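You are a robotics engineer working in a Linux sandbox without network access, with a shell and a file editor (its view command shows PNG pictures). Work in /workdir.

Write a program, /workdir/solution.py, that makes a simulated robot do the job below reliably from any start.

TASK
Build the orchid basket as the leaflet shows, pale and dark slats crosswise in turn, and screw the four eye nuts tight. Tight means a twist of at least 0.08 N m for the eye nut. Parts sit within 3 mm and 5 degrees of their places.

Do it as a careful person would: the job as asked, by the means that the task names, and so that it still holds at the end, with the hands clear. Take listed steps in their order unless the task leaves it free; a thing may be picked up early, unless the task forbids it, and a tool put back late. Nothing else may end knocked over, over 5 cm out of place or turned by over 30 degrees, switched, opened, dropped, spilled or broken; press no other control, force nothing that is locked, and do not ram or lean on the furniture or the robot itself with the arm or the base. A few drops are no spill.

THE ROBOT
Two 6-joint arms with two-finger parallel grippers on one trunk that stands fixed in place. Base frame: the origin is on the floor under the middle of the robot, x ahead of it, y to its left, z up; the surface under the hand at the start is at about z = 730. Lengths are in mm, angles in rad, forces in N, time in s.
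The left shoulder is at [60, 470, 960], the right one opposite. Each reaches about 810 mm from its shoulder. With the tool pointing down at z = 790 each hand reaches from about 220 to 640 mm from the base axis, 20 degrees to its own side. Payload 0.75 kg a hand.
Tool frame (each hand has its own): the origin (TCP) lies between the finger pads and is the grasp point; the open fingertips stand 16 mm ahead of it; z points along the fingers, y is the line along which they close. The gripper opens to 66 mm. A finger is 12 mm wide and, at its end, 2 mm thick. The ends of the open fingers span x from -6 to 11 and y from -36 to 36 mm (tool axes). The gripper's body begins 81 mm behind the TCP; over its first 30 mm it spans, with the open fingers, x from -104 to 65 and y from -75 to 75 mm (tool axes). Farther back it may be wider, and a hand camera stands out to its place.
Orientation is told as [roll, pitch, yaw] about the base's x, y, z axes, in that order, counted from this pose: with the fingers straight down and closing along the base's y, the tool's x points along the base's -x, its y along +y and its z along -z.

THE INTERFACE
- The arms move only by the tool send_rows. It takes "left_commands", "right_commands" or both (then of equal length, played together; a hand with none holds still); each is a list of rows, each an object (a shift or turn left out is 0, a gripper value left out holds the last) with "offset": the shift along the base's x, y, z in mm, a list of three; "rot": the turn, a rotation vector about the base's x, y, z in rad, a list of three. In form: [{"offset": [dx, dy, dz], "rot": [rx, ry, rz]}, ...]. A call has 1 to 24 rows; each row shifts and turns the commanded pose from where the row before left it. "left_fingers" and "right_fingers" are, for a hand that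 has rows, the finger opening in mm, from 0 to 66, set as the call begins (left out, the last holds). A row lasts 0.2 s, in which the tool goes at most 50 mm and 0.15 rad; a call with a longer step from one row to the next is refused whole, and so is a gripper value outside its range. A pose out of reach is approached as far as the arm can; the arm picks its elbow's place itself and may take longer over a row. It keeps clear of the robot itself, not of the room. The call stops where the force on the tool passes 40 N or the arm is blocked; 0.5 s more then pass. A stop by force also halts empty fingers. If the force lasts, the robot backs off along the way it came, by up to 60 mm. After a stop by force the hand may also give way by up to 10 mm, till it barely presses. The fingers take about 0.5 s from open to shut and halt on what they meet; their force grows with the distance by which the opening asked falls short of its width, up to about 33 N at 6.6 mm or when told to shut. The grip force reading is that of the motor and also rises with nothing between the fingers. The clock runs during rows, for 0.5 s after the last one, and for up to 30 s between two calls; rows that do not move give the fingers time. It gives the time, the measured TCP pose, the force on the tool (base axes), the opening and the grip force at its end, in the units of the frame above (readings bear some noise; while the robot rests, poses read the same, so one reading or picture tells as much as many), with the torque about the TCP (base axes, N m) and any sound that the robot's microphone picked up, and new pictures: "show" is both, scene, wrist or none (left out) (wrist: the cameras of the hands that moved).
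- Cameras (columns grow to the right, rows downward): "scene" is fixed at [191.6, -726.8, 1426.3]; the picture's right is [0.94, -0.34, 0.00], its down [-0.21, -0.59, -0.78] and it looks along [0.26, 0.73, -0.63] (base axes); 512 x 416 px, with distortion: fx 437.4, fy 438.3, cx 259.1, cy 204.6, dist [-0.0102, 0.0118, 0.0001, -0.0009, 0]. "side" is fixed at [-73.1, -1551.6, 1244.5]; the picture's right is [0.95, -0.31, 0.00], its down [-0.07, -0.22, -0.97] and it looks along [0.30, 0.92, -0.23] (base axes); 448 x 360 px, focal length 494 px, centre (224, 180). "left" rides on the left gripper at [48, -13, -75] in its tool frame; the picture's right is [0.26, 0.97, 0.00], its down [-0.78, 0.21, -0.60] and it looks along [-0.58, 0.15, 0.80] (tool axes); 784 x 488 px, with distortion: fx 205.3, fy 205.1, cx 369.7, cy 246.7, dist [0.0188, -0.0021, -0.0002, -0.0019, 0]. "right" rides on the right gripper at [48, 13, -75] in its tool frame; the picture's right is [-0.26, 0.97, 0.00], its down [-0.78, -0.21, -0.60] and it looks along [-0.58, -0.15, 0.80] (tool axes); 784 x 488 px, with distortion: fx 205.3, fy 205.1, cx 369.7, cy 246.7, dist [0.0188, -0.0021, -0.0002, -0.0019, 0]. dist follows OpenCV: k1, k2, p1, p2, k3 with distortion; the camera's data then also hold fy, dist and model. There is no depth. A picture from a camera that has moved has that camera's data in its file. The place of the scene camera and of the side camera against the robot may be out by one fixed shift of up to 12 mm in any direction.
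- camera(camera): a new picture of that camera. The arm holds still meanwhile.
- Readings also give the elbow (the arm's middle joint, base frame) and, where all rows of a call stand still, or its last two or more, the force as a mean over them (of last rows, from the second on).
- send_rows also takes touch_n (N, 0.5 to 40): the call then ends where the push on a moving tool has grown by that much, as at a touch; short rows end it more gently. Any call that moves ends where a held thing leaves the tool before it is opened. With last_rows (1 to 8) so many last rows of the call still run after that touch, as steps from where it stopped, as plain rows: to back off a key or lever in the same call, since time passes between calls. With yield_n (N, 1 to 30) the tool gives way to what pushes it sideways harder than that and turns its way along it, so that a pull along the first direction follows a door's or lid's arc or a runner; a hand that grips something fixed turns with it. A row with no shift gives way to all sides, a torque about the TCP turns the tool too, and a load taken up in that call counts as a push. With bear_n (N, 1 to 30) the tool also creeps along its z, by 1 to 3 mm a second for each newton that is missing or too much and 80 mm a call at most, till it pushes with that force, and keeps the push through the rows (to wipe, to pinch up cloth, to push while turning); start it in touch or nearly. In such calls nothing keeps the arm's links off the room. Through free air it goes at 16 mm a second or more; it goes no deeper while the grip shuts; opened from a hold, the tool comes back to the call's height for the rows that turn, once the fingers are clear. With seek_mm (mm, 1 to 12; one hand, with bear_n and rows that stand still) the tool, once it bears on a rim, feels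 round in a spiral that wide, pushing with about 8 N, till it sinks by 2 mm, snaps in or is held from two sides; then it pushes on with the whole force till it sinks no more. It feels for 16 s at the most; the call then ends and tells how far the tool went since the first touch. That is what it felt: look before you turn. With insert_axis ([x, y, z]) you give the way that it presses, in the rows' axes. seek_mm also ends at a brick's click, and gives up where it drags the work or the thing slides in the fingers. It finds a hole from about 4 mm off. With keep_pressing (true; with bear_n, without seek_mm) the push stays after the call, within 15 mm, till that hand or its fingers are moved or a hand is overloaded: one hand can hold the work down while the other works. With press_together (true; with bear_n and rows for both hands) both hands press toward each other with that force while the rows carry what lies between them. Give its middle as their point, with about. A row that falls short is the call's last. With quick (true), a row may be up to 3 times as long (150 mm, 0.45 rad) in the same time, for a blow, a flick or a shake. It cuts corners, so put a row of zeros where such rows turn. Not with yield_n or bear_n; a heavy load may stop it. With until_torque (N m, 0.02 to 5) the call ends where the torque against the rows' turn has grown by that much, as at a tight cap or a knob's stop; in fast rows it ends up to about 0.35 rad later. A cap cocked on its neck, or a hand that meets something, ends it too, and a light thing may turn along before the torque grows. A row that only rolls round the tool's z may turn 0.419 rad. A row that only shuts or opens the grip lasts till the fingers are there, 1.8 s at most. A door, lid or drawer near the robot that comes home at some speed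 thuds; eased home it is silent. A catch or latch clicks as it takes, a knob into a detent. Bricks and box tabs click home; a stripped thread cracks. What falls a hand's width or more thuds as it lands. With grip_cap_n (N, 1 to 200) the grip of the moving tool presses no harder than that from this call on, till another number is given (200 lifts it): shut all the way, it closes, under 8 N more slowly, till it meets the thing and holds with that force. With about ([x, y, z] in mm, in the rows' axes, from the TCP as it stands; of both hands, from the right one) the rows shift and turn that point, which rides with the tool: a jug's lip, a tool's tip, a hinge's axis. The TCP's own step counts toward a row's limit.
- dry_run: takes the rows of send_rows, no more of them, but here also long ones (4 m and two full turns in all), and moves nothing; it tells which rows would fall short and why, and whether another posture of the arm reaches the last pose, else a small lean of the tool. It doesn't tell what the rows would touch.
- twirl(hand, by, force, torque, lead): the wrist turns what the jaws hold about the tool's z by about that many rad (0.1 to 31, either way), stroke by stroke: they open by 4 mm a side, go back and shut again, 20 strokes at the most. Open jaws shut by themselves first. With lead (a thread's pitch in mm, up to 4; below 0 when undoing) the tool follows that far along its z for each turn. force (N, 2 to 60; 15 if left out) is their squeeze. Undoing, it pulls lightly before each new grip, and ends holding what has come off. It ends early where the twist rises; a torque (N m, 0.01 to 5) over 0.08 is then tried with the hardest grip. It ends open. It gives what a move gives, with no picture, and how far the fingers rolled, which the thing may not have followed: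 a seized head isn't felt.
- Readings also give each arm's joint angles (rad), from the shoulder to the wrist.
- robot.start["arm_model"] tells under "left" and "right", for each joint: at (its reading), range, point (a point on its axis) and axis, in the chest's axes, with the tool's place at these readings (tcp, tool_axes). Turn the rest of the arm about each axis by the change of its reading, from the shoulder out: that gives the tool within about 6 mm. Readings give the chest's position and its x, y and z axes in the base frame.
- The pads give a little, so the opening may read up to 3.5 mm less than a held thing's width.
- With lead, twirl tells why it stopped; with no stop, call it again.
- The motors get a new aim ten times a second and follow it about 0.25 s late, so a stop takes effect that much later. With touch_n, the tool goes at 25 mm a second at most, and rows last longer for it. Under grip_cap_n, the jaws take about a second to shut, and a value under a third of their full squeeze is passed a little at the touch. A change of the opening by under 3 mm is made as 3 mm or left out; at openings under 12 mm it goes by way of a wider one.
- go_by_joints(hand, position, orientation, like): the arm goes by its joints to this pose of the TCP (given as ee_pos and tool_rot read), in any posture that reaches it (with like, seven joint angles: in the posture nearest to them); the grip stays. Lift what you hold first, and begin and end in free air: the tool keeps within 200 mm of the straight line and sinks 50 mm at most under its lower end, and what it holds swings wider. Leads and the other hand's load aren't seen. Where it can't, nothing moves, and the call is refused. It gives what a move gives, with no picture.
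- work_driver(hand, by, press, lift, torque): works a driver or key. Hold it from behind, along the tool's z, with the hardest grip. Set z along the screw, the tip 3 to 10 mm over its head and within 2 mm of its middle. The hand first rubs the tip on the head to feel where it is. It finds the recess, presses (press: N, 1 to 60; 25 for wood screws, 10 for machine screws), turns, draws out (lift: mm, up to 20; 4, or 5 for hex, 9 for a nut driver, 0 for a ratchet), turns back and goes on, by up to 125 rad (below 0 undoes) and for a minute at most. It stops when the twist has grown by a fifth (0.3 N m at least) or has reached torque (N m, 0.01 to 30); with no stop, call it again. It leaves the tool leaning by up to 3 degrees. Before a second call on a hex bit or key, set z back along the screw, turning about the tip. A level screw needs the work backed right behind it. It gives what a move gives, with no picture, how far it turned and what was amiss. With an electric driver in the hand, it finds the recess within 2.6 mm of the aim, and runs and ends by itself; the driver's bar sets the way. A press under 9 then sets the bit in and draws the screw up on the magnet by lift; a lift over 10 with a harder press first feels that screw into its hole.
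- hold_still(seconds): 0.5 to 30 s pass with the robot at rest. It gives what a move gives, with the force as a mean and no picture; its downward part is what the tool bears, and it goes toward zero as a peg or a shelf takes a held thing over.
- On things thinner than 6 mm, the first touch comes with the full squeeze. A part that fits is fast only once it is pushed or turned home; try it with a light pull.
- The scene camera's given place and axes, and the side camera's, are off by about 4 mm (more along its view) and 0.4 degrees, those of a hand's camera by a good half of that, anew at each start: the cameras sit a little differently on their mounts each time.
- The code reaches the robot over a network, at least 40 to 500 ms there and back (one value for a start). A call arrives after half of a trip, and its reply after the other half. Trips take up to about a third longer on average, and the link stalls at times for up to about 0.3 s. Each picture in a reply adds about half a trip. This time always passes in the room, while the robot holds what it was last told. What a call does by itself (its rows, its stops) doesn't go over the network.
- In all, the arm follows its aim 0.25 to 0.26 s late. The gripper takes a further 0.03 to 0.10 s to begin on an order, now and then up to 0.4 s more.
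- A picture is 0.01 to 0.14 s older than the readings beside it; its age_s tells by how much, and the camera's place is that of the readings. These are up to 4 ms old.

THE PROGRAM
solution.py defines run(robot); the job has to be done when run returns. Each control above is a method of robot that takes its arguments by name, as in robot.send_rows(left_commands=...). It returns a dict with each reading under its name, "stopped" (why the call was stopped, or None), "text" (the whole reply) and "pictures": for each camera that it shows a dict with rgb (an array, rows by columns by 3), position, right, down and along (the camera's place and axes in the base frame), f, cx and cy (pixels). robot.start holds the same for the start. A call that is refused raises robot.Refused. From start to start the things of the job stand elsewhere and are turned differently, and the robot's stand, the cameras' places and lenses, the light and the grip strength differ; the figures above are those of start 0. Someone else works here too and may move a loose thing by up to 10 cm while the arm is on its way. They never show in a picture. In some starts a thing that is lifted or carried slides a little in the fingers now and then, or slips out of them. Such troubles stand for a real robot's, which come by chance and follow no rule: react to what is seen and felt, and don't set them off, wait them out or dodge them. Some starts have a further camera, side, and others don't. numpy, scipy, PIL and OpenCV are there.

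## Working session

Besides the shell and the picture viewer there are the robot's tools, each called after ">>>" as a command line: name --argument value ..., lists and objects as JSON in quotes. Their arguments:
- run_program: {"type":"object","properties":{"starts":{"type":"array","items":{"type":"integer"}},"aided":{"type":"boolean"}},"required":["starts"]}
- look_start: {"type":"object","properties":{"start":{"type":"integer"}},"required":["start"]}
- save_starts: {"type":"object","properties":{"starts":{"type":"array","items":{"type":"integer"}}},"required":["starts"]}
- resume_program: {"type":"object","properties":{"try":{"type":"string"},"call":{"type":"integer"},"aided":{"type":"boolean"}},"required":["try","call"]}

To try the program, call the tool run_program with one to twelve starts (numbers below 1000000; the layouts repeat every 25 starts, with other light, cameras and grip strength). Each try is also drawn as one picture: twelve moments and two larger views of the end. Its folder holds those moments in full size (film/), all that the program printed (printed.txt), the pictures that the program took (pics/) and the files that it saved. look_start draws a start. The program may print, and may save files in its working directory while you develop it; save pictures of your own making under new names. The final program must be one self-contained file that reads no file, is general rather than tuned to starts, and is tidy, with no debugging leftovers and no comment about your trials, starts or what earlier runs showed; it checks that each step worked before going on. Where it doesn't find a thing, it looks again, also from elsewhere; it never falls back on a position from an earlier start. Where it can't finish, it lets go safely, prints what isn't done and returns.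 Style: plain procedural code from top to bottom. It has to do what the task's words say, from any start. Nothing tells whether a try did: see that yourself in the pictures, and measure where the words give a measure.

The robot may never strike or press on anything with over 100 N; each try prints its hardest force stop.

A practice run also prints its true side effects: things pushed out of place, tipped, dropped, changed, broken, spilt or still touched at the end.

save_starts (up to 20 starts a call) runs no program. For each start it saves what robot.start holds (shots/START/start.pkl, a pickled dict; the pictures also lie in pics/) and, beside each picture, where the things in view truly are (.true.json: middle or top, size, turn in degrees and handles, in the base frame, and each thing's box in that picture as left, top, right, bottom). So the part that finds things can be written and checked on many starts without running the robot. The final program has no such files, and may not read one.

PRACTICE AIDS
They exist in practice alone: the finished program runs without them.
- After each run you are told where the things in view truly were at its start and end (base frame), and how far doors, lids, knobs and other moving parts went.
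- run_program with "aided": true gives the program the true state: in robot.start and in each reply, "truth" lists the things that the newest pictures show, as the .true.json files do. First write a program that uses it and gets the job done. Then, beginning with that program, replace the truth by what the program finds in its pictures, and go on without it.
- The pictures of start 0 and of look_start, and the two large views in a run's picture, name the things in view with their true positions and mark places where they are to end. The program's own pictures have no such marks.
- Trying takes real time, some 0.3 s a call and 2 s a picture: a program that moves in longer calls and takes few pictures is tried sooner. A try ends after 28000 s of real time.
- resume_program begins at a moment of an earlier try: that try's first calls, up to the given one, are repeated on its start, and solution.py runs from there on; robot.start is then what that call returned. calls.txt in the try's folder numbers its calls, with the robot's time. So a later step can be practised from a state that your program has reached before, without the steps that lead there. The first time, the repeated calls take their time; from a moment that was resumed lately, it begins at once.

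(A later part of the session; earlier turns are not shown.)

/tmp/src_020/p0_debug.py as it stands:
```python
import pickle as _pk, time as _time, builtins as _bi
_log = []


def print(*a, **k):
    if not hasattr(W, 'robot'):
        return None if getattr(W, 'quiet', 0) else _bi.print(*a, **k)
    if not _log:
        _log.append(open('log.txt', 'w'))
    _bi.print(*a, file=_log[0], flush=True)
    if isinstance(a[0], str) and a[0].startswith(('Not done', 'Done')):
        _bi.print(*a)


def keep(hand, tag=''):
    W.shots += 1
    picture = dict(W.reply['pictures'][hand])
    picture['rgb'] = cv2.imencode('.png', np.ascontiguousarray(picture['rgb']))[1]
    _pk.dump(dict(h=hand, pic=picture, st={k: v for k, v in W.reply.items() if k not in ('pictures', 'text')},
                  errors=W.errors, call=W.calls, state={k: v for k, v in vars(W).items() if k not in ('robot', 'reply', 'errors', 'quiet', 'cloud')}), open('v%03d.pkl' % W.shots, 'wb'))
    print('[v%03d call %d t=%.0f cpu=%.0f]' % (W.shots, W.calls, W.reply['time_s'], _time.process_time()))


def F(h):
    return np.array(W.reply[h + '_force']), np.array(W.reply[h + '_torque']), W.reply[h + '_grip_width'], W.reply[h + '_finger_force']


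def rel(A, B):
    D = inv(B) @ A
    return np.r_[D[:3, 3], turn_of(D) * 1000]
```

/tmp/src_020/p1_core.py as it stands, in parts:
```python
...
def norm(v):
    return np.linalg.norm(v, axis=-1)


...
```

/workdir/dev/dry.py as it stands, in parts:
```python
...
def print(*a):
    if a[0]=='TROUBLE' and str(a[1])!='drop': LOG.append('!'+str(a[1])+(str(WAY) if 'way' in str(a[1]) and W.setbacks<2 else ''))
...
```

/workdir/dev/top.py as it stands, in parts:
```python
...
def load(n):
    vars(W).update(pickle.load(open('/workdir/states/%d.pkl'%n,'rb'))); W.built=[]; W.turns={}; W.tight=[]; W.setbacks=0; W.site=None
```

View /tmp/b.png

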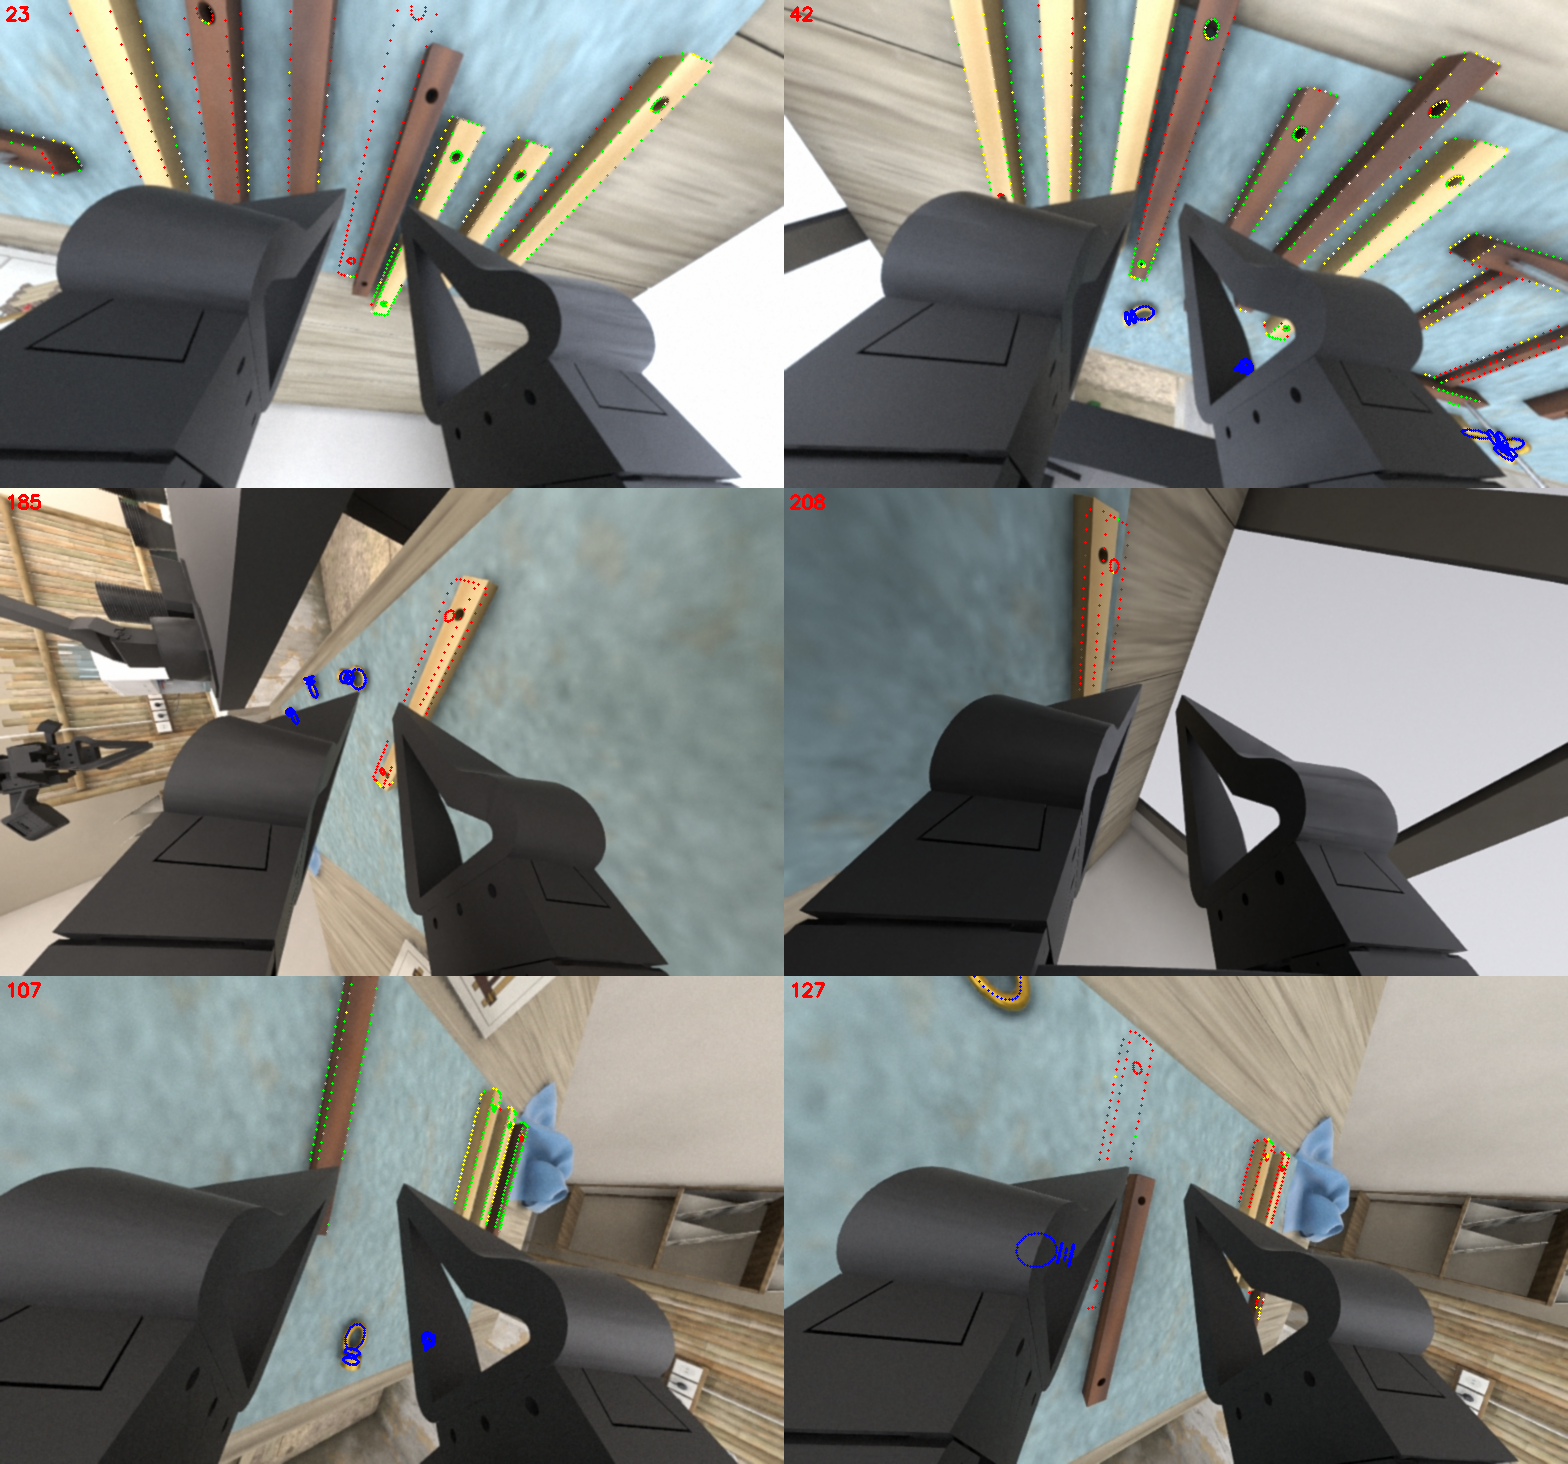

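```bash
cd /workdir; for s in 52 53 54 55 56 57 58 59 60 63; do echo "=== $s"; grep -E "^ step|^== tighten" runs/029_start$s/log.txt | python3 -c "
import sys,re
cur=[]
for l in sys.stdin:
    if l.startswith('=='):
        if cur: print(' '.join(cur[-9:]))
        cur=[]
    else:
        n=re.findall(r'-?\d+\.?\d*',l)
        cur.append('%s:%s(%s)'%(n[0],n[6],n[-1]))
if cur: print(' '.join(cur[-9:]))
"; done
```

```text
=== 52
46.57:0.09(0.0) 46.72:0.04(0.001) 46.87:0.11(0.002) 47.02:0.06(0.001) 47.16:0.09(0.001) 47.31:0.18(-0.0) 47.46:0.14(-0.0) 47.6:0.24(-0.002) 47.75:0.29(-0.002)
47.17:0.03(-0.005) 47.32:0.02(-0.004) 47.46:0.05(-0.005) 47.61:0.06(-0.005) 47.76:0.04(-0.006) 47.9:0.17(-0.007) 48.06:0.14(-0.007) 48.2:0.23(-0.009) 48.35:0.29(-0.01)
45.82:0.07(0.002) 45.97:0.11(0.003) 46.11:0.11(0.003) 46.26:0.15(0.003) 46.41:0.11(0.002) 46.56:0.16(0.004) 46.7:0.16(0.003) 46.85:0.24(0.004) 47.0:0.3(0.002)
=== 53
45.97:0.07(-0.001) 46.13:0.08(-0.003) 46.28:0.03(-0.003) 46.42:0.11(-0.004) 46.57:0.07(-0.005) 46.71:0.14(-0.007) 46.86:0.16(-0.008) 47.01:0.2(-0.007) 47.16:0.29(-0.008)
46.29:0.12(-0.006) 46.44:0.01(-0.006) 46.59:0.04(-0.006) 46.73:0.15(-0.006) 46.88:0.07(-0.006) 47.03:0.13(-0.005) 47.18:0.18(-0.007) 47.32:0.22(-0.007) 47.47:0.29(-0.007)
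45.82:0.11(0.007) 45.97:0.04(0.008) 46.12:0.07(0.009) 46.28:0.06(0.008) 46.41:0.15(0.009) 46.57:0.1(0.009) 46.71:0.21(0.009) 46.86:0.27(0.01) 47.01:0.28(0.009)
46.11:0.04(-0.004) 46.26:0.1(-0.003) 46.41:0.07(-0.004) 46.56:0.09(-0.006) 46.71:0.06(-0.006) 46.85:0.13(-0.006) 47.0:0.14(-0.005) 47.15:0.22(-0.006) 47.3:0.32(-0.005)
=== 54
44.46:0.11(0.004) 44.61:0.07(0.002) 44.76:0.13(0.0) 44.91:0.16(-0.0) 45.06:0.16(0.0) 45.21:0.2(-0.0) 45.35:0.21(-0.002) 45.5:0.3(-0.004)
46.27:0.13(-0.003) 46.42:0.(0.0) 46.58:0.1(0.002) 46.73:0.1(0.003) 46.87:0.15(0.003) 47.02:0.22(0.003) 47.18:0.18(-0.001) 47.31:0.3(-0.003) 47.46:0.41(-0.0)
46.42:0.03(-0.007) 46.57:0.04(-0.007) 46.72:0.06(-0.008) 46.87:0.1(-0.008) 47.02:0.12(-0.007) 47.16:0.13(-0.008) 47.31:0.2(-0.01) 47.46:0.27(-0.009) 47.6:0.36(-0.012)
46.44:0.03(-0.008) 46.58:0.11(-0.007) 46.74:0.03(-0.008) 46.88:0.06(-0.008) 47.03:0.08(-0.009) 47.18:0.08(-0.008) 47.32:0.19(-0.006) 47.47:0.29(-0.006) 47.61:0.3(-0.008)
=== 55
46.58:0.03(-0.005) 46.72:0.03(-0.005) 46.88:0.04(-0.008) 47.02:0.09(-0.007) 47.17:0.13(-0.008) 47.32:0.09(-0.007) 47.47:0.24(-0.007) 47.61:0.21(-0.01) 47.76:0.31(-0.044)
46.72:-0.03(-0.011) 46.88:-0.06(-0.01) 47.02:0.06(-0.011) 47.17:0.02(-0.01) 47.31:0.11(-0.009) 47.47:0.08(-0.01) 47.61:0.17(-0.009) 47.76:0.27(-0.009) 47.91:0.3(-0.01)
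45.97:0.01(0.023) 46.12:-0.08(0.026) 46.27:-0.03(0.028) 46.42:0.01(0.028) 46.56:0.04(0.026) 46.71:0.11(0.023) 46.86:0.14(0.014) 47.01:0.24(-0.026) 47.16:0.29(-0.042)
46.86:0.(0.003) 47.03:-0.02(0.002) 47.17:0.03(0.003) 47.32:0.05(0.0) 47.46:0.18(-0.002) 47.61:0.06(-0.001) 47.76:0.15(-0.002) 47.91:0.15(-0.004) 48.04:0.4(-0.002)
=== 56
46.26:0.06(-0.003) 46.41:0.04(-0.003) 46.56:0.1(-0.002) 46.71:0.09(-0.002) 46.86:0.15(-0.003) 47.0:0.16(-0.001) 47.15:0.19(0.0) 47.29:0.27(-0.002) 47.44:0.32(-0.008)
46.28:0.03(-0.006) 46.44:0.05(-0.007) 46.58:0.05(-0.008) 46.73:0.05(-0.007) 46.87:0.15(-0.007) 47.02:0.13(-0.007) 47.17:0.18(-0.009) 47.32:0.21(-0.008) 47.46:0.31(-0.01)
45.52:-0.02(0.01) 45.67:0.05(0.011) 45.82:0.01(0.012) 45.97:0.04(0.012) 46.11:0.08(0.013) 46.26:0.12(0.013) 46.4:0.17(0.012) 46.55:0.23(0.009) 46.69:0.32(-0.004)
45.83:0.09(-0.001) 45.98:0.07(-0.002) 46.13:0.07(-0.002) 46.27:0.07(-0.001) 46.42:0.1(-0.001) 46.57:0.11(-0.001) 46.71:0.2(-0.001) 46.87:0.19(-0.002) 47.01:0.31(-0.004)
=== 57
45.84:-0.02(0.0) 45.99:0.04(-0.001) 46.13:0.06(-0.001) 46.28:0.04(0.0) 46.43:0.07(-0.0) 46.59:0.09(-0.0) 46.73:0.11(-0.001) 46.88:0.24(-0.002) 47.02:0.25(-0.001)
46.72:0.05(-0.004) 46.87:0.05(-0.003) 47.03:-0.01(-0.004) 47.17:0.08(-0.004) 47.32:0.06(-0.006) 47.47:0.07(-0.006) 47.62:0.14(-0.006) 47.76:0.22(-0.008) 47.91:0.27(-0.009)
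45.68:0.04(0.001) 45.83:0.04(0.001) 45.98:0.08(0.001) 46.13:0.1(0.003) 46.27:0.13(0.003) 46.42:0.17(0.001) 46.57:0.15(0.0) 46.71:0.28(-0.003) 46.86:0.33(-0.012)
46.72:-0.01(-0.007) 46.87:0.03(-0.007) 47.01:0.05(-0.007) 47.16:0.07(-0.006) 47.32:0.09(-0.006) 47.46:0.15(-0.007) 47.61:0.16(-0.007) 47.75:0.24(-0.009) 47.91:0.28(-0.012)
=== 58
46.74:0.08(0.001) 46.89:0.11(0.001) 47.04:0.11(0.001) 47.19:0.12(0.003) 47.33:0.16(0.003) 47.48:0.21(0.003) 47.63:0.15(0.003) 47.78:0.22(0.003) 47.92:0.29(0.001)
=== 59
47.02:0.03(-0.004) 47.17:0.03(-0.004) 47.32:0.07(-0.004) 47.47:0.09(-0.004) 47.61:0.21(-0.004) 47.76:0.17(-0.002) 47.92:0.2(-0.003) 48.05:0.26(-0.006) 48.2:0.29(-0.063)
46.43:0.1(-0.007) 46.57:0.04(-0.005) 46.72:0.07(-0.005) 46.87:0.11(-0.005) 47.02:0.13(-0.005) 47.17:0.16(-0.006) 47.32:0.2(-0.007) 47.46:0.27(-0.007) 47.61:0.37(-0.013)
45.81:-0.01(0.003) 45.96:0.(0.003) 46.11:0.02(0.003) 46.26:0.04(0.002) 46.41:0.09(0.002) 46.55:0.07(0.002) 46.7:0.15(0.001) 46.84:0.32(-0.0) 46.99:0.24(-0.002)
46.59:0.03(-0.001) 46.74:-0.02(-0.001) 46.88:0.06(-0.002) 47.03:0.04(-0.002) 47.18:0.04(-0.002) 47.32:0.13(-0.004) 47.47:0.14(-0.002) 47.62:0.19(-0.002) 47.76:0.33(-0.0)
=== 60
47.18:0.04(-0.006) 47.33:0.06(-0.007) 47.48:0.08(-0.007) 47.63:0.08(-0.007) 47.78:0.11(-0.008) 47.93:0.14(-0.007) 48.08:0.15(-0.008) 48.22:0.22(-0.01) 48.37:0.32(-0.011)
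46.89:0.05(-0.01) 47.04:0.07(-0.01) 47.19:0.09(-0.012) 47.33:0.09(-0.01) 47.48:0.1(-0.011) 47.63:0.13(-0.011) 47.78:0.18(-0.011) 47.92:0.25(-0.014) 48.08:0.25(-0.013)
45.69:-0.05(0.029) 45.83:-0.05(0.032) 45.98:0.02(0.034) 46.13:0.02(0.034) 46.29:0.(0.035) 46.44:-0.04(0.035) 46.59:0.04(0.036) 46.73:0.09(0.036) 46.89:0.04(0.04)
46.57:0.05(-0.001) 46.72:0.05(-0.001) 46.87:0.05(-0.001) 47.01:0.08(-0.003) 47.17:0.09(0.0) 47.32:0.09(-0.001) 47.46:0.13(-0.003) 47.61:0.24(-0.003) 47.76:0.3(-0.002)
=== 63
46.42:0.06(-0.001) 46.58:0.03(-0.001) 46.72:0.11(-0.0) 46.87:0.1(-0.0) 47.02:0.16(-0.0) 47.16:0.15(0.001) 47.31:0.19(0.002) 47.46:0.25(-0.0) 47.6:0.27(-0.027)
46.57:0.05(-0.007) 46.71:0.04(-0.006) 46.86:0.1(-0.007) 47.01:0.11(-0.007) 47.17:0.11(-0.007) 47.31:0.19(-0.008) 47.46:0.2(-0.009) 47.6:0.26(-0.011) 47.75:0.34(-0.011)
45.67:0.05(0.006) 45.81:0.09(0.006) 45.96:0.1(0.006) 46.11:0.13(0.006) 46.27:0.06(0.005) 46.4:0.17(0.004) 46.55:0.16(0.005) 46.7:0.27(0.004) 46.84:0.33(0.001)
45.97:0.06(-0.003) 46.13:0.01(-0.002) 46.27:0.05(-0.003) 46.42:0.09(-0.003) 46.58:0.12(-0.003) 46.71:0.18(-0.003) 46.86:0.24(-0.006) 47.02:0.21(-0.003) 47.16:0.37(-0.003)
```

```bash
cd /workdir; cat > dev/yaws.py <<'E'
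import sys,glob,pickle,numpy as np
for run in sys.argv[1:]:
    out=[];last=None
    for f in sorted(glob.glob('runs/%s/v*.pkl'%run)):
        s=pickle.load(open(f,'rb'))['state']
        if s['base'] is None: continue
        key=(len(s['built']),len(s['turns']),len(s['tight']),int(max([0]+[t for r,t in s['turns'].items() if r not in s['tight']])>44))
        if key!=last and key[0] in (1,8,16):
            out.append('%d/%d/%d%s:(%.0f,%.0f,%.1f)'%(key[0],key[1],key[2],'*' if key[3] else '',s['base'][0,3],s['base'][1,3],np.degrees(np.arctan2(s['base'][1,0],s['base'][0,0]))))
        last=key
    print(run,' '.join(out))
E
python3 dev/yaws.py 029_start5{2,3,4,5,6,7,9} 029_start60 029_start63
```

```text
029_start52 1/0/0:(363,375,-89.0) 8/0/0:(361,373,-88.7) 16/0/0:(361,372,-88.4) 16/1/0:(361,371,-88.8) 16/1/0*:(356,367,-93.5) 16/1/1:(358,366,-93.6) 16/2/1:(356,365,-93.4) 16/2/1*:(351,363,-92.8) 16/2/2:(352,363,-93.7) 16/3/2:(352,364,-94.0) 16/3/2*:(349,365,-95.5) 16/3/3:(351,365,-95.6) 16/4/3:(351,364,-95.8) 16/4/3*:(353,364,-96.4)
029_start53 1/0/0:(371,323,-1.0) 8/0/0:(366,322,-0.2) 16/0/0:(364,323,-0.1) 16/1/0:(364,323,-0.0) 16/1/0*:(357,317,-4.1) 16/1/1:(358,318,-4.6) 16/2/1:(358,315,-4.0) 16/2/1*:(354,313,-4.8) 16/2/2:(354,313,-5.1) 16/3/2:(354,314,-5.6) 16/3/2*:(352,315,-7.3) 16/3/3:(352,316,-7.2) 16/4/3:(351,315,-7.2) 16/4/3*:(348,317,-4.7) 16/4/4:(349,317,-5.0)
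029_start54 1/0/0:(290,203,-90.5) 8/0/0:(289,202,-89.8) 16/0/0:(289,201,-89.9) 16/1/0:(288,201,-89.8) 16/1/0*:(293,204,-92.6) 16/1/1:(293,205,-93.1) 16/2/1:(293,205,-92.8) 16/2/1*:(288,207,-97.0) 16/2/2:(288,207,-97.2) 16/3/2:(287,206,-97.1) 16/3/2*:(289,210,-96.6) 16/3/3:(288,210,-97.0) 16/4/3:(289,210,-96.7) 16/4/3*:(285,214,-96.1) 16/4/4:(286,213,-96.1)
029_start55 1/0/0:(407,375,-89.3) 8/0/0:(403,374,-89.0) 16/0/0:(402,373,-88.6) 16/1/0:(402,372,-88.8) 16/1/0*:(386,360,-103.4) 16/1/1:(391,361,-106.8) 16/2/1:(390,360,-106.6) 16/2/1*:(377,352,-109.0) 16/2/2:(377,352,-109.7) 16/3/2:(377,352,-109.7) 16/3/2*:(373,352,-112.5) 16/3/3:(376,349,-115.1) 16/4/3:(375,348,-115.0) 16/4/3*:(366,343,-107.5) 16/4/4:(366,342,-107.4)
029_start56 1/0/0:(320,276,-89.7) 8/0/0:(317,276,-89.8) 16/0/0:(315,276,-90.1) 16/1/0:(315,276,-90.2) 16/1/0*:(314,276,-95.1) 16/1/1:(315,275,-95.4) 16/2/1:(315,275,-95.5) 16/2/1*:(314,272,-97.0) 16/2/2:(315,272,-97.4) 16/3/2:(316,272,-97.6) 16/3/2*:(312,267,-96.4) 16/3/3:(313,265,-96.7) 16/4/3:(314,264,-96.9) 16/4/3*:(313,263,-96.1) 16/4/4:(314,263,-96.4)
029_start57 1/0/0:(363,278,-89.9) 8/0/0:(362,278,-90.2) 16/0/0:(362,277,-90.6) 16/1/0:(363,277,-90.6) 16/1/0*:(356,276,-96.3) 16/1/1:(357,276,-96.5) 16/2/1:(356,276,-96.6) 16/2/1*:(354,273,-97.3) 16/2/2:(354,274,-97.7) 16/3/2:(355,273,-97.8) 16/3/2*:(351,274,-100.6) 16/3/3:(352,273,-101.6) 16/4/3:(352,273,-101.3) 16/4/3*:(351,274,-100.0) 16/4/4:(351,274,-100.6)
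029_start59 1/0/0:(318,248,-89.6) 8/0/0:(316,248,-89.9) 16/0/0:(318,246,-90.2) 16/1/0:(317,246,-90.6) 16/1/0*:(314,250,-110.9) 16/1/1:(322,252,-114.6) 16/2/1:(321,251,-114.5) 16/2/1*:(318,249,-115.4) 16/2/2:(317,250,-116.2) 16/3/2:(320,249,-116.2) 16/3/2*:(314,245,-119.6) 16/3/3:(315,245,-119.8) 16/4/3:(314,244,-119.7) 16/4/3*:(311,242,-117.1) 16/4/4:(311,242,-117.3)
029_start60 1/0/0:(364,360,-90.1) 8/0/0:(363,359,-89.5) 16/0/0:(362,358,-89.3) 16/1/0:(362,358,-89.7) 16/1/0*:(354,342,-108.0) 16/1/1:(356,341,-109.1) 16/2/1:(355,340,-108.9) 16/2/1*:(343,332,-113.1) 16/2/2:(345,332,-113.9) 16/3/2:(344,332,-114.2) 16/3/2*:(334,321,-119.4) 16/3/3:(335,323,-117.4) 16/4/3:(336,322,-117.1) 16/4/3*:(329,317,-112.3) 16/4/4:(330,317,-112.4)
029_start63 1/0/0:(374,214,-90.2) 8/0/0:(373,214,-90.5) 16/0/0:(374,213,-90.8) 16/1/0:(374,213,-91.2) 16/1/0*:(365,212,-96.7) 16/1/1:(369,213,-98.3) 16/2/1:(369,213,-98.4) 16/2/1*:(367,212,-99.4) 16/2/2:(367,212,-99.9) 16/3/2:(368,212,-99.8) 16/3/2*:(363,210,-99.6) 16/3/3:(364,210,-99.9) 16/4/3:(364,209,-99.7) 16/4/3*:(366,208,-99.4) 16/4/4:(367,208,-99.7)
```

```bash
cd /workdir; awk '/== tighten 3/{f=1} f&&/^ step/{exit} f' runs/029_start59/log.txt | grep -v "^\[v" | cut -c1-150 | head -90
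```

```text
== tighten 3
  go left [388.78 173.25 925.35] [-0.74  0.35  1.55  0.01  1.25 -0.44] [ 1.82 -0.43  6.49]
wide 0.76 [  -7.72    9.12    0.53    0.84   -2.57 -156.89]
sight base [326.6  253.52 739.53] [  -7.72    9.12    0.19    2.22   -1.25 -156.89] 0.76
nut on 3 [ 1.32 -0.31 -3.09] [0.   0.01 1.  ] -0.64 0.89 turned 5.3
straddle [  -2.86    4.7   -44.06    3.57  -12.8  -321.33]
  settle [-0.38 -0.4  -0.3 ] [-2.13  2.44 -2.9   2.07  3.84 -3.12]
 turn 7.85 (array([ 1. , -1.7,  4.2]), array([ 0.11, -0.05,  0.05]), 10.1, 1.9) True
sight base [325.57 253.25 739.85] [ 0.43 -0.98  0.32 -1.86 -0.18 -8.95] 0.79
nut on 3 [ 0.51 -0.13 -1.97] [-0.01  0.01  1.  ] -0.06 0.88 turned 7.8
straddle [ 0.9   0.88  4.8  -4.27  7.06 25.24]
  settle [-0.42 -0.19 -0.48] [-1.66 -0.43  2.46  1.57 -3.03 -3.09]
 turn 10.99 (array([-2. ,  2.7,  1.7]), array([-0.26, -0.2 ,  0.04]), 10.4, 1.5) True
sight base [325.29 250.18 739.72] [  3.07   0.27  -0.14  -0.63   0.27 -44.79] 0.84
nut on 3 [ 0.08 -0.82 -2.49] [-0. -0.  1.] 0.0 0.88 turned 11.0
straddle [-2.1   5.83  3.81 -5.43  2.96 92.26]
  settle [-0.35 -0.29 -0.41] [-0.75  1.03 -0.2  -0.77  0.23 -1.15]
 turn 14.21 (array([-3.3,  3.3,  0.2]), array([-0.24, -0.24,  0.01]), 10.1, 1.6) True
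sight base [324.75 250.05 739.86] [  0.25  -0.5    0.14   0.25  -0.27 -15.92] 0.82
nut on 3 [-0.1  -0.82 -2.77] [-0.  0.  1.] -0.0 0.87 turned 14.2
straddle [ -0.17   0.8    4.3   -0.51   2.98 100.11]
  settle [-0.72  0.15 -0.09] [-0.62 -1.15  2.15 -0.74  0.03 -0.14]
  settle [ 0.38 -0.15 -0.07] [ 0.88 -1.99  3.48 -1.35 -6.85  1.57]
 turn 17.42 (array([ 3. , -4.6,  5.9]), array([0.22, 0.18, 0.  ]), 10.4, 1.5) True
sight base [323.37 249.59 739.61] [  0.77  -1.23  -0.25  -0.29   0.47 -15.83] 0.81
nut on 3 [-0.16 -0.69 -3.37] [-0. -0.  1.] 0.02 0.87 turned 17.4
straddle [ -1.6    1.1    3.8   -4.45  -0.09 124.58]
  settle [ 0.29 -0.22 -0.57] [-0.53  0.54  1.23  1.53 -4.01  3.35]
 turn 20.67 (array([0. , 0.8, 2.2]), array([ 0.04, -0.03,  0.02]), 10.1, 0.7) True
sight base [322.62 249.81 739.62] [-0.02 -0.78  0.01 -0.2  -0.06 -8.58] 0.82
nut on 3 [-0.34 -0.65 -3.43] [-0.  0.  1.] 3.14 0.87 turned 20.7
straddle [ -0.23  -0.26   4.39  -2.41   2.98 106.16]
  settle [ 0.24 -0.5  -0.38] [-0.75  1.94 -1.8   0.82 -0.44 -0.89]
 turn 23.89 (array([1.1, 0. , 2.6]), array([0.15, 0.2 , 0.02]), 10.1, 1.2) True
sight base [320.94 250.44 739.84] [ -0.17  -1.78   0.22  -0.2    0.43 -16.69] 0.81
nut on 3 [-0.26 -0.54 -3.64] [-0. -0.  1.] 0.0 0.87 turned 23.9
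straddle [ -1.79   0.89   5.07  -5.45   2.99 115.28]
  settle [-0.41 -0.52 -0.24] [-2.47  0.53 -0.02  2.24 -0.61 -0.16]
 turn 27.13 (array([ 3.8, -2.6,  4.5]), array([0.13, 0.29, 0.05]), 10.4, 1.1) True
sight base [320.14 250.39 739.58] [ 0.26 -0.76 -0.26 -0.14 -0.15 -9.11] 0.81
nut on 3 [-0.3  -0.57 -3.96] [-0.  0.  1.] 0.0 0.86 turned 27.1
straddle [ -0.38   0.37   3.99  -2.49   2.97 118.35]
  settle [ 0.37 -0.47 -0.57] [-0.75  2.92 -2.67  1.41  0.33  0.04]
 turn 30.38 (array([ 2.6, -4. ,  3.2]), array([0.16, 0.2 , 0.03]), 10.1, 1.0) True
sight base [318.41 250.38 739.78] [  0.51  -1.65   0.2   -0.25  -0.18 -17.34] 0.81
nut on 3 [-0.14 -0.59 -4.5 ] [-0. -0.  1.] -0.01 0.87 turned 30.4
straddle [ -1.67   0.92   5.29  -6.48   4.96 107.57]
  settle [ 0.02 -0.34 -0.56] [-0.88  1.39 -0.24  0.77 -1.38  1.35]
 turn 33.6 (array([-1.5,  1.3,  1.7]), array([-0.13,  0.  ,  0.09]), 10.4, 1.8) True
sight base [317.14 250.29 739.81] [  0.46  -1.19   0.03   0.6   -0.09 -26.86] 0.8
nut on 3 [-0.17 -0.66 -4.77] [-0. -0.  1.] -0.01 0.88 turned 33.6
straddle [ -2.16   1.67   5.16  -4.5    2.91 124.53]
  settle [-0.04  0.34 -0.54] [ 0.24  1.61 -0.66  0.46  1.78  0.61]
 turn 36.85 (array([ 2.6, -3.5,  3.5]), array([0.2 , 0.19, 0.05]), 10.4, 1.3) True
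sight base [315.27 250.81 739.87] [  0.12  -1.94   0.06  -0.18  -0.21 -17.17] 0.82
nut on 3 [-0.06 -0.83 -5.2 ] [-0.01 -0.    1.  ] -0.02 0.88 turned 36.9
straddle [ -1.94   0.91   4.71  -7.58   4.84 112.88]
  settle [ 0.59  0.03 -0.77] [ 1.97  2.02 -0.44 -2.33 -1.92  7.81]
 turn 40.08 (array([ 1.5, -2. ,  3.5]), array([ 0.19,  0.06, -0.01]), 10.4, 0.9) True
sight base [315.25 250.33 739.74] [ 0.46  0.15 -0.13  0.55 -0.22 -4.43] 0.8
nut on 3 [-0.19 -0.8  -5.47] [-0. -0.  1.] -0.03 0.88 turned 40.1
straddle [  0.9    0.97   4.5   -4.54   4.9  111.93]
  settle [ 0.66 -0.05 -0.49] [ 1.95  1.91 -1.29 -2.3  -0.98  5.93]
 turn 43.31 (array([-2.9,  3.1,  1. ]), array([-0.21, -0.16,  0.07]), 10.1, 0.1) True
sight base [314.45 250.13 739.54] [  0.46  -0.68  -0.2   -0.04  -0.06 -11.33] 0.77
nut on 3 [-0.08 -0.91 -6.12] [-0.01  0.    1.  ] -0.06 0.88 turned 43.3
straddle [-0.25  0.37  3.51 -2.52  5.04 85.44]
  settle [ 0.69 -0.18 -0.79] [ 1.69  0.94  1.36 -2.05 -5.6   5.02]
  settle [-0.84 -0.35  0.4 ] [-2.07  2.05 -4.8   0.09  8.7  -0.58]
  settle [-0.13  0.14  0.03] [-0.81 -2.87  4.52  1.88 -5.58 -0.24]
 turn 44.48 (array([-1.3,  1.8,  1.6]), array([0.12, 0.19, 0.07]), 10.4, 1.1) True
sight base [315.2  250.65 739.45] [-0.76  0.51 -0.09 -0.38  1.27 -0.78] 0.81
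nut on 3 [ 0.75 -0.85 -6.57] [-0.   -0.01  1.  ] -1.17 0.86 turned 44.5
straddle [-0.69  2.57  1.59 -0.22 -6.79 92.74]
  settle [ 0.4  -0.09  0.13] [-1.16 -1.63  2.17  4.04 -4.73 -0.22]
sight base [315.7  250.64 739.41] [-0.16  0.47 -0.04  0.36  0.98  1.33] 0.82
```

```bash
cd /workdir; sed -n '1135,1172p' runs/029_start55/log.txt | cut -c1-200; sed -n '1268,1290p' runs/029_start55/log.txt | cut -c1-200
```

```text
 step 47.32 (array([-2.3,  1.2,  8.3]), array([ 0.02, -0.05,  0.09]), 5.3, 21.0) yaw -0.007
[v196 call 859 t=1389 cpu=65]
sight base [387.27 359.16 737.99] [-0.09 -0.02 -0.   -0.41  0.44  0.2 ] 0.64
 step 47.47 (array([1.2, 0.3, 9.1]), array([-0.07,  0.22,  0.24]), 5.3, 21.4) yaw -0.007
[v197 call 861 t=1390 cpu=65]
sight base [387.5  359.27 738.01] [-0.16  0.19  0.01  0.52 -0.8  -2.73] 0.66
 step 47.61 (array([-3.1,  0.8,  7.6]), array([-0.07, -0.13,  0.21]), 5.5, 20.9) yaw -0.01
[v198 call 863 t=1392 cpu=65]
sight base [390.67 360.68 738.5 ] [ -2.18   2.7    0.49   0.58   1.05 -33.86] 0.67
 step 47.76 (array([ 0.5,  0.1, 10.1]), array([-0.01,  0.3 ,  0.31]), 5.5, 20.6) yaw -0.044
  go left [438.82 271.1  924.6 ] [-0.46  0.3   1.62 -0.08  1.18  0.78] [-0.14 -0.78  0.77]
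[v199 call 865 t=1396 cpu=65]
sight base [390.36 360.51 738.55] [ 0.26 -0.25  0.06 -0.53 -0.69  2.55] 0.69
nut on 3 [-0.79  0.54 -4.27] [-0.  0.  1.] -1.12 0.86 turned 47.8
plan work nut [644.85 153.63] [565.57 180.53]
== pick left nut [644.85 153.63 749.58] lean -0.55 [-2.44  7.37 11.38]
  go left [654.04 144.23 803.71] [-0.51  1.03  0.83  0.08  0.7   2.86] [-0.47 -1.58  0.82]
[v200 call 867 t=1405 cpu=66]
sight nut [647.28 152.83 749.25] [  0.76   0.35   2.44 -30.54 -87.64  45.36] 0.89
  settle [ 0.15 -1.05  4.  ] [-1.65 -8.44  5.63  3.26 -3.74 -6.54]
  settle [-0.27 -0.27  0.75] [ 0.54 -1.03 -1.19 -7.17  3.79 13.09]
[v201 call 872 t=1409 cpu=66]
sight nut [647.08 152.79 749.26] [-0.16 -0.02 -0.12  1.19 -2.22  0.24] 0.87
REPLAN
  go left [655.09 142.34 804.49] [-0.5   1.01  0.89  0.02  0.62  3.  ] [-0.77  0.07 -1.84]
plan work nut [647.08 152.79] [565.67 168.53]
== pick left nut [647.08 152.79 749.26] lean -0.55 [-4.23  7.69 12.79]
no way [[  0.76  -0.41   0.5  654.32]
 [ -0.35  -0.91  -0.22 142.41]
 [  0.55  -0.01  -0.84 802.65]
 [  0.     0.     0.     1.  ]] [[  0.85  -0.12   0.52 655.06]
 [ -0.1   -0.99  -0.06 140.25]
 [  0.52  -0.    -0.85 803.71]
 [  0.     0.     0.     1.  ]]
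TROUBLE there is no clear way 873
  go left [654.2  142.33 842.74] [-0.5   0.95  0.87  0.01  0.71  3.01] [-0.32  0.27 -1.9 ]
  go left [270. 440. 980.] [-0.11 -0.45  2.27 -0.08  1.28 -0.12] [ 0.71 -0.97  1.4 ]
  go right [ 300. -110.  990.] [0.94 0.29 1.43 0.08 1.45 1.02] [-0.87 -0.32 -0.9 ]
sight nut [550.32 182.44 739.04] [  0.42  -2.7   -0.29  -3.27  -0.3  -17.18] 0.9
  settle [ 0.52 -0.38  0.94] [ 0.07  0.66 -4.44 -0.43  2.96  1.84]
[v229 call 948 t=1626 cpu=95]
sight nut [550.33 182.59 739.04] [ 0.12 -0.09  0.   -1.45 -0.61  4.56] 0.9
closed [0.39 0.15 0.95] [ 1.1  -0.33  1.69  2.95  3.77  7.03] (array([-2.1,  1.7,  5. ]), array([0.02, 0.11, 0.03]), 16.0, 20.2)
  go left [550.46 182.65 807.04] [-0.51  0.95  0.87 -0.09  1.28  0.14] [0.29 0.15 0.33]
== start nut 1
  go left [470.29 416.39 901.95] [-0.11  0.29  1.71 -0.08  1.1  -2.58] [1.82 0.41 0.34]
[v230 call 953 t=1640 cpu=96]
held nut [ -1.92  -1.03   0.03  46.86 -30.39   6.51] 0.86 (array([11.1, -1.9, -1.8]), array([ 0.08,  0.24, -0.09]), 16.0, 20.8)
sight base [389.67 359.8  738.33] [ 0.96 -0.22 -0.67 -2.56 -4.18  3.72] 0.72
nut gap [-9.14  9.13 26.52] [-0.06 -0.    1.  ]
TROUBLE a nut has slid in the fingers 953
  go left [472.   416.82 922.1 ] [-0.11  0.27  1.67 -0.08  1.15 -2.58] [-0.13  0.15  0.67]
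  go left [550.46 182.65 807.04] [-0.51  0.95  0.87 -0.09  1.28  0.14] [ 0.72 -0.27  0.27]
  settle [0.2  0.02 0.96] [ 0.98 -1.14 -0.85 -1.96  1.91  3.29]
down [ 0.58 -0.32  0.22  0.42  3.24 -0.42] (array([-0.7,  0. ,  2.7]), array([0.09, 0.3 , 0.01]), 16.0, 20.9)
  go left [549.88 182.57 797.02] [-0.51  0.97  0.88 -0.09  1.26  0.14] [-0.28  0.09  0.27]
  go left [270. 440. 980.] [-0.11 -0.45  2.27 -0.08  1.28 -0.12] [ 2.17 -0.55  2.96]
  go right [ 300. -110.  990.] [0.94 0.29 1.43 0.08 1.45 1.02] [0.49 0.87 0.19]
[v231 call 965 t=1668 cpu=96]
  go right [400. -60. 960.] [ 0.87  0.52  1.16 -0.    1.28 -0.04] [ 1.49  0.   -0.11]
[v232 call 966 t=1673 cpu=96]
```

```bash
cd /workdir; ls runs/029_start59 | grep -v "^v[0-9]"; ls runs/029_start59/film; cat runs/029_start59/printed.txt
```

```text
calls.txt
film
film.png
log.txt
pics
printed.txt
solution.py
00_0s.png
01_61s.png
02_149s.png
03_246s.png
04_383s.png
05_596s.png
06_961s.png
07_1206s.png
08_1484s.png
09_1824s.png
10_2246s.png
11_2753s.png
Done 16 {3: np.float64(48.202999999999996), 1: np.float64(47.607), 2: np.float64(46.994), 0: np.float64(47.75900000000003)} [3, 1, 2, 0]
```

View /workdir/runs/029_start59/film.png

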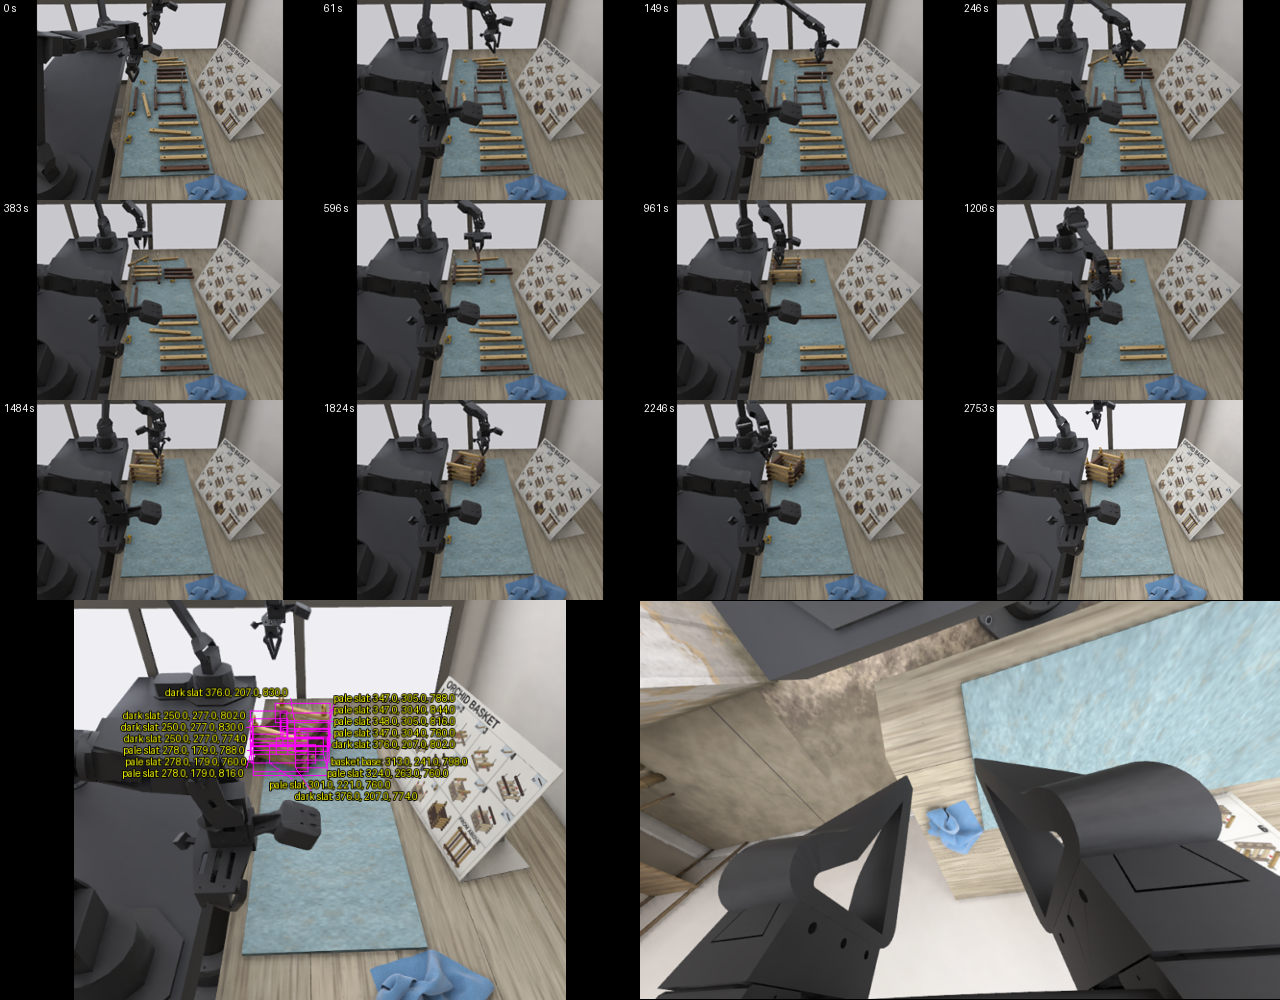

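```bash
cd /workdir; cat runs/029_start{53,54,55,56,57,59,60,63}/log.txt | grep "^  go" | python3 -c "
import sys,re,numpy as np
e=[]
for l in sys.stdin:
    v=np.array(re.findall(r'\[([^\]]*)\]',l)[-1].split(),float); e.append((np.linalg.norm(v),l.strip()))
e.sort(); print(len(e),[round(e[int(len(e)*p)][0],1) for p in (.5,.9,.99,.999)]); print('\n'.join(x[1] for x in e[-8:]))"; grep -c "hop refused" runs/029_*/log.txt; cat dev/cont.py dev/pre.py dev/build.py
```

```text
2131 [np.float64(2.2), np.float64(4.2), np.float64(8.9), np.float64(16.7)]
go left [516.5  128.79 818.75] [-0.89  0.92  1.19  0.98  1.17 -1.89] [ 2.08 -3.45 12.9 ]
go left [384.13 112.66 807.5 ] [-0.81  0.65  1.47 -0.06  1.04 -0.12] [ 5.73 -5.85 10.77]
go left [346.82 164.48 900.86] [-0.8   0.3   1.72 -0.05  1.16 -0.79] [ 0.03 -0.39 13.64]
go right [396.97 -16.15 807.  ] [ 0.94  0.92  0.94  0.01  1.23 -2.06] [ 2.45  3.28 13.47]
go left [389.97  89.06 807.24] [-0.85  0.7   1.37  0.01  1.09  0.06] [ 3.75 -3.96 13.01]
go right [387.02  -0.9  807.  ] [ 0.96  0.95  0.89 -0.    1.27  0.94] [ 1.64  3.16 16.31]
go right [394.93 -17.59 807.  ] [ 0.95  0.91  0.96 -0.02  1.25  0.92] [ 2.06  4.39 19.22]
go right [387.02  -0.88 807.  ] [ 0.96  0.95  0.89 -0.    1.27  0.94] [ 2.22  4.62 20.75]
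runs/029_start52/log.txt:9
runs/029_start53/log.txt:0
runs/029_start54/log.txt:0
runs/029_start55/log.txt:0
runs/029_start56/log.txt:0
runs/029_start57/log.txt:0
runs/029_start58/log.txt:3
runs/029_start59/log.txt:0
runs/029_start60/log.txt:0
runs/029_start61/log.txt:0
runs/029_start62/log.txt:0
runs/029_start63/log.txt:0
class Enough(Exception): pass
_next_step, _run = next_step, run
def begin(robot):
    preload(robot)
    W.setbacks, W.goal = 0, progress() + MORE
    W.command = {hand: read_pose(hand) for hand in HANDS}
def next_step():
    if progress() >= W.goal: raise Enough()
    _next_step()
def run(robot):
    try: _run(robot)
    except Enough: print('Done enough')
# python3 dev/pre.py RUN N > file : a literal state for resumed experiments
import pickle,sys
d=pickle.load(open('/workdir/runs/%s/v%03d.pkl'%(sys.argv[1],int(sys.argv[2])),'rb'))
s=dict(d['state']); s['errors']=d['errors']
print('def preload(robot):\n    import pickle\n    vars(W).update(pickle.loads(%r))\n    W.robot, W.reply = robot, robot.start\n'%pickle.dumps(s))
print('call',d['call'],file=sys.stderr)
import glob,sys,re
extra=[a for a in sys.argv[1:] if a!='final']
fs=sorted(glob.glob('/workdir/src/p[1-9]*.py'))
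s=''.join(open(f).read() for f in fs)
if 'final' in sys.argv:
    s=''.join(l for l in s.splitlines(True) if not l.rstrip().endswith('#D'))
else:
    s+='\n\n'+open('/workdir/src/p0_debug.py').read()+'\nnp.set_printoptions(precision=2, suppress=True, linewidth=200)\n'
for f in extra: s+='\n\n'+open(f).read()
compile(s,'solution.py','exec')
open('/workdir/solution.py','w').write(s)
print(len(s.splitlines()),'lines')
```

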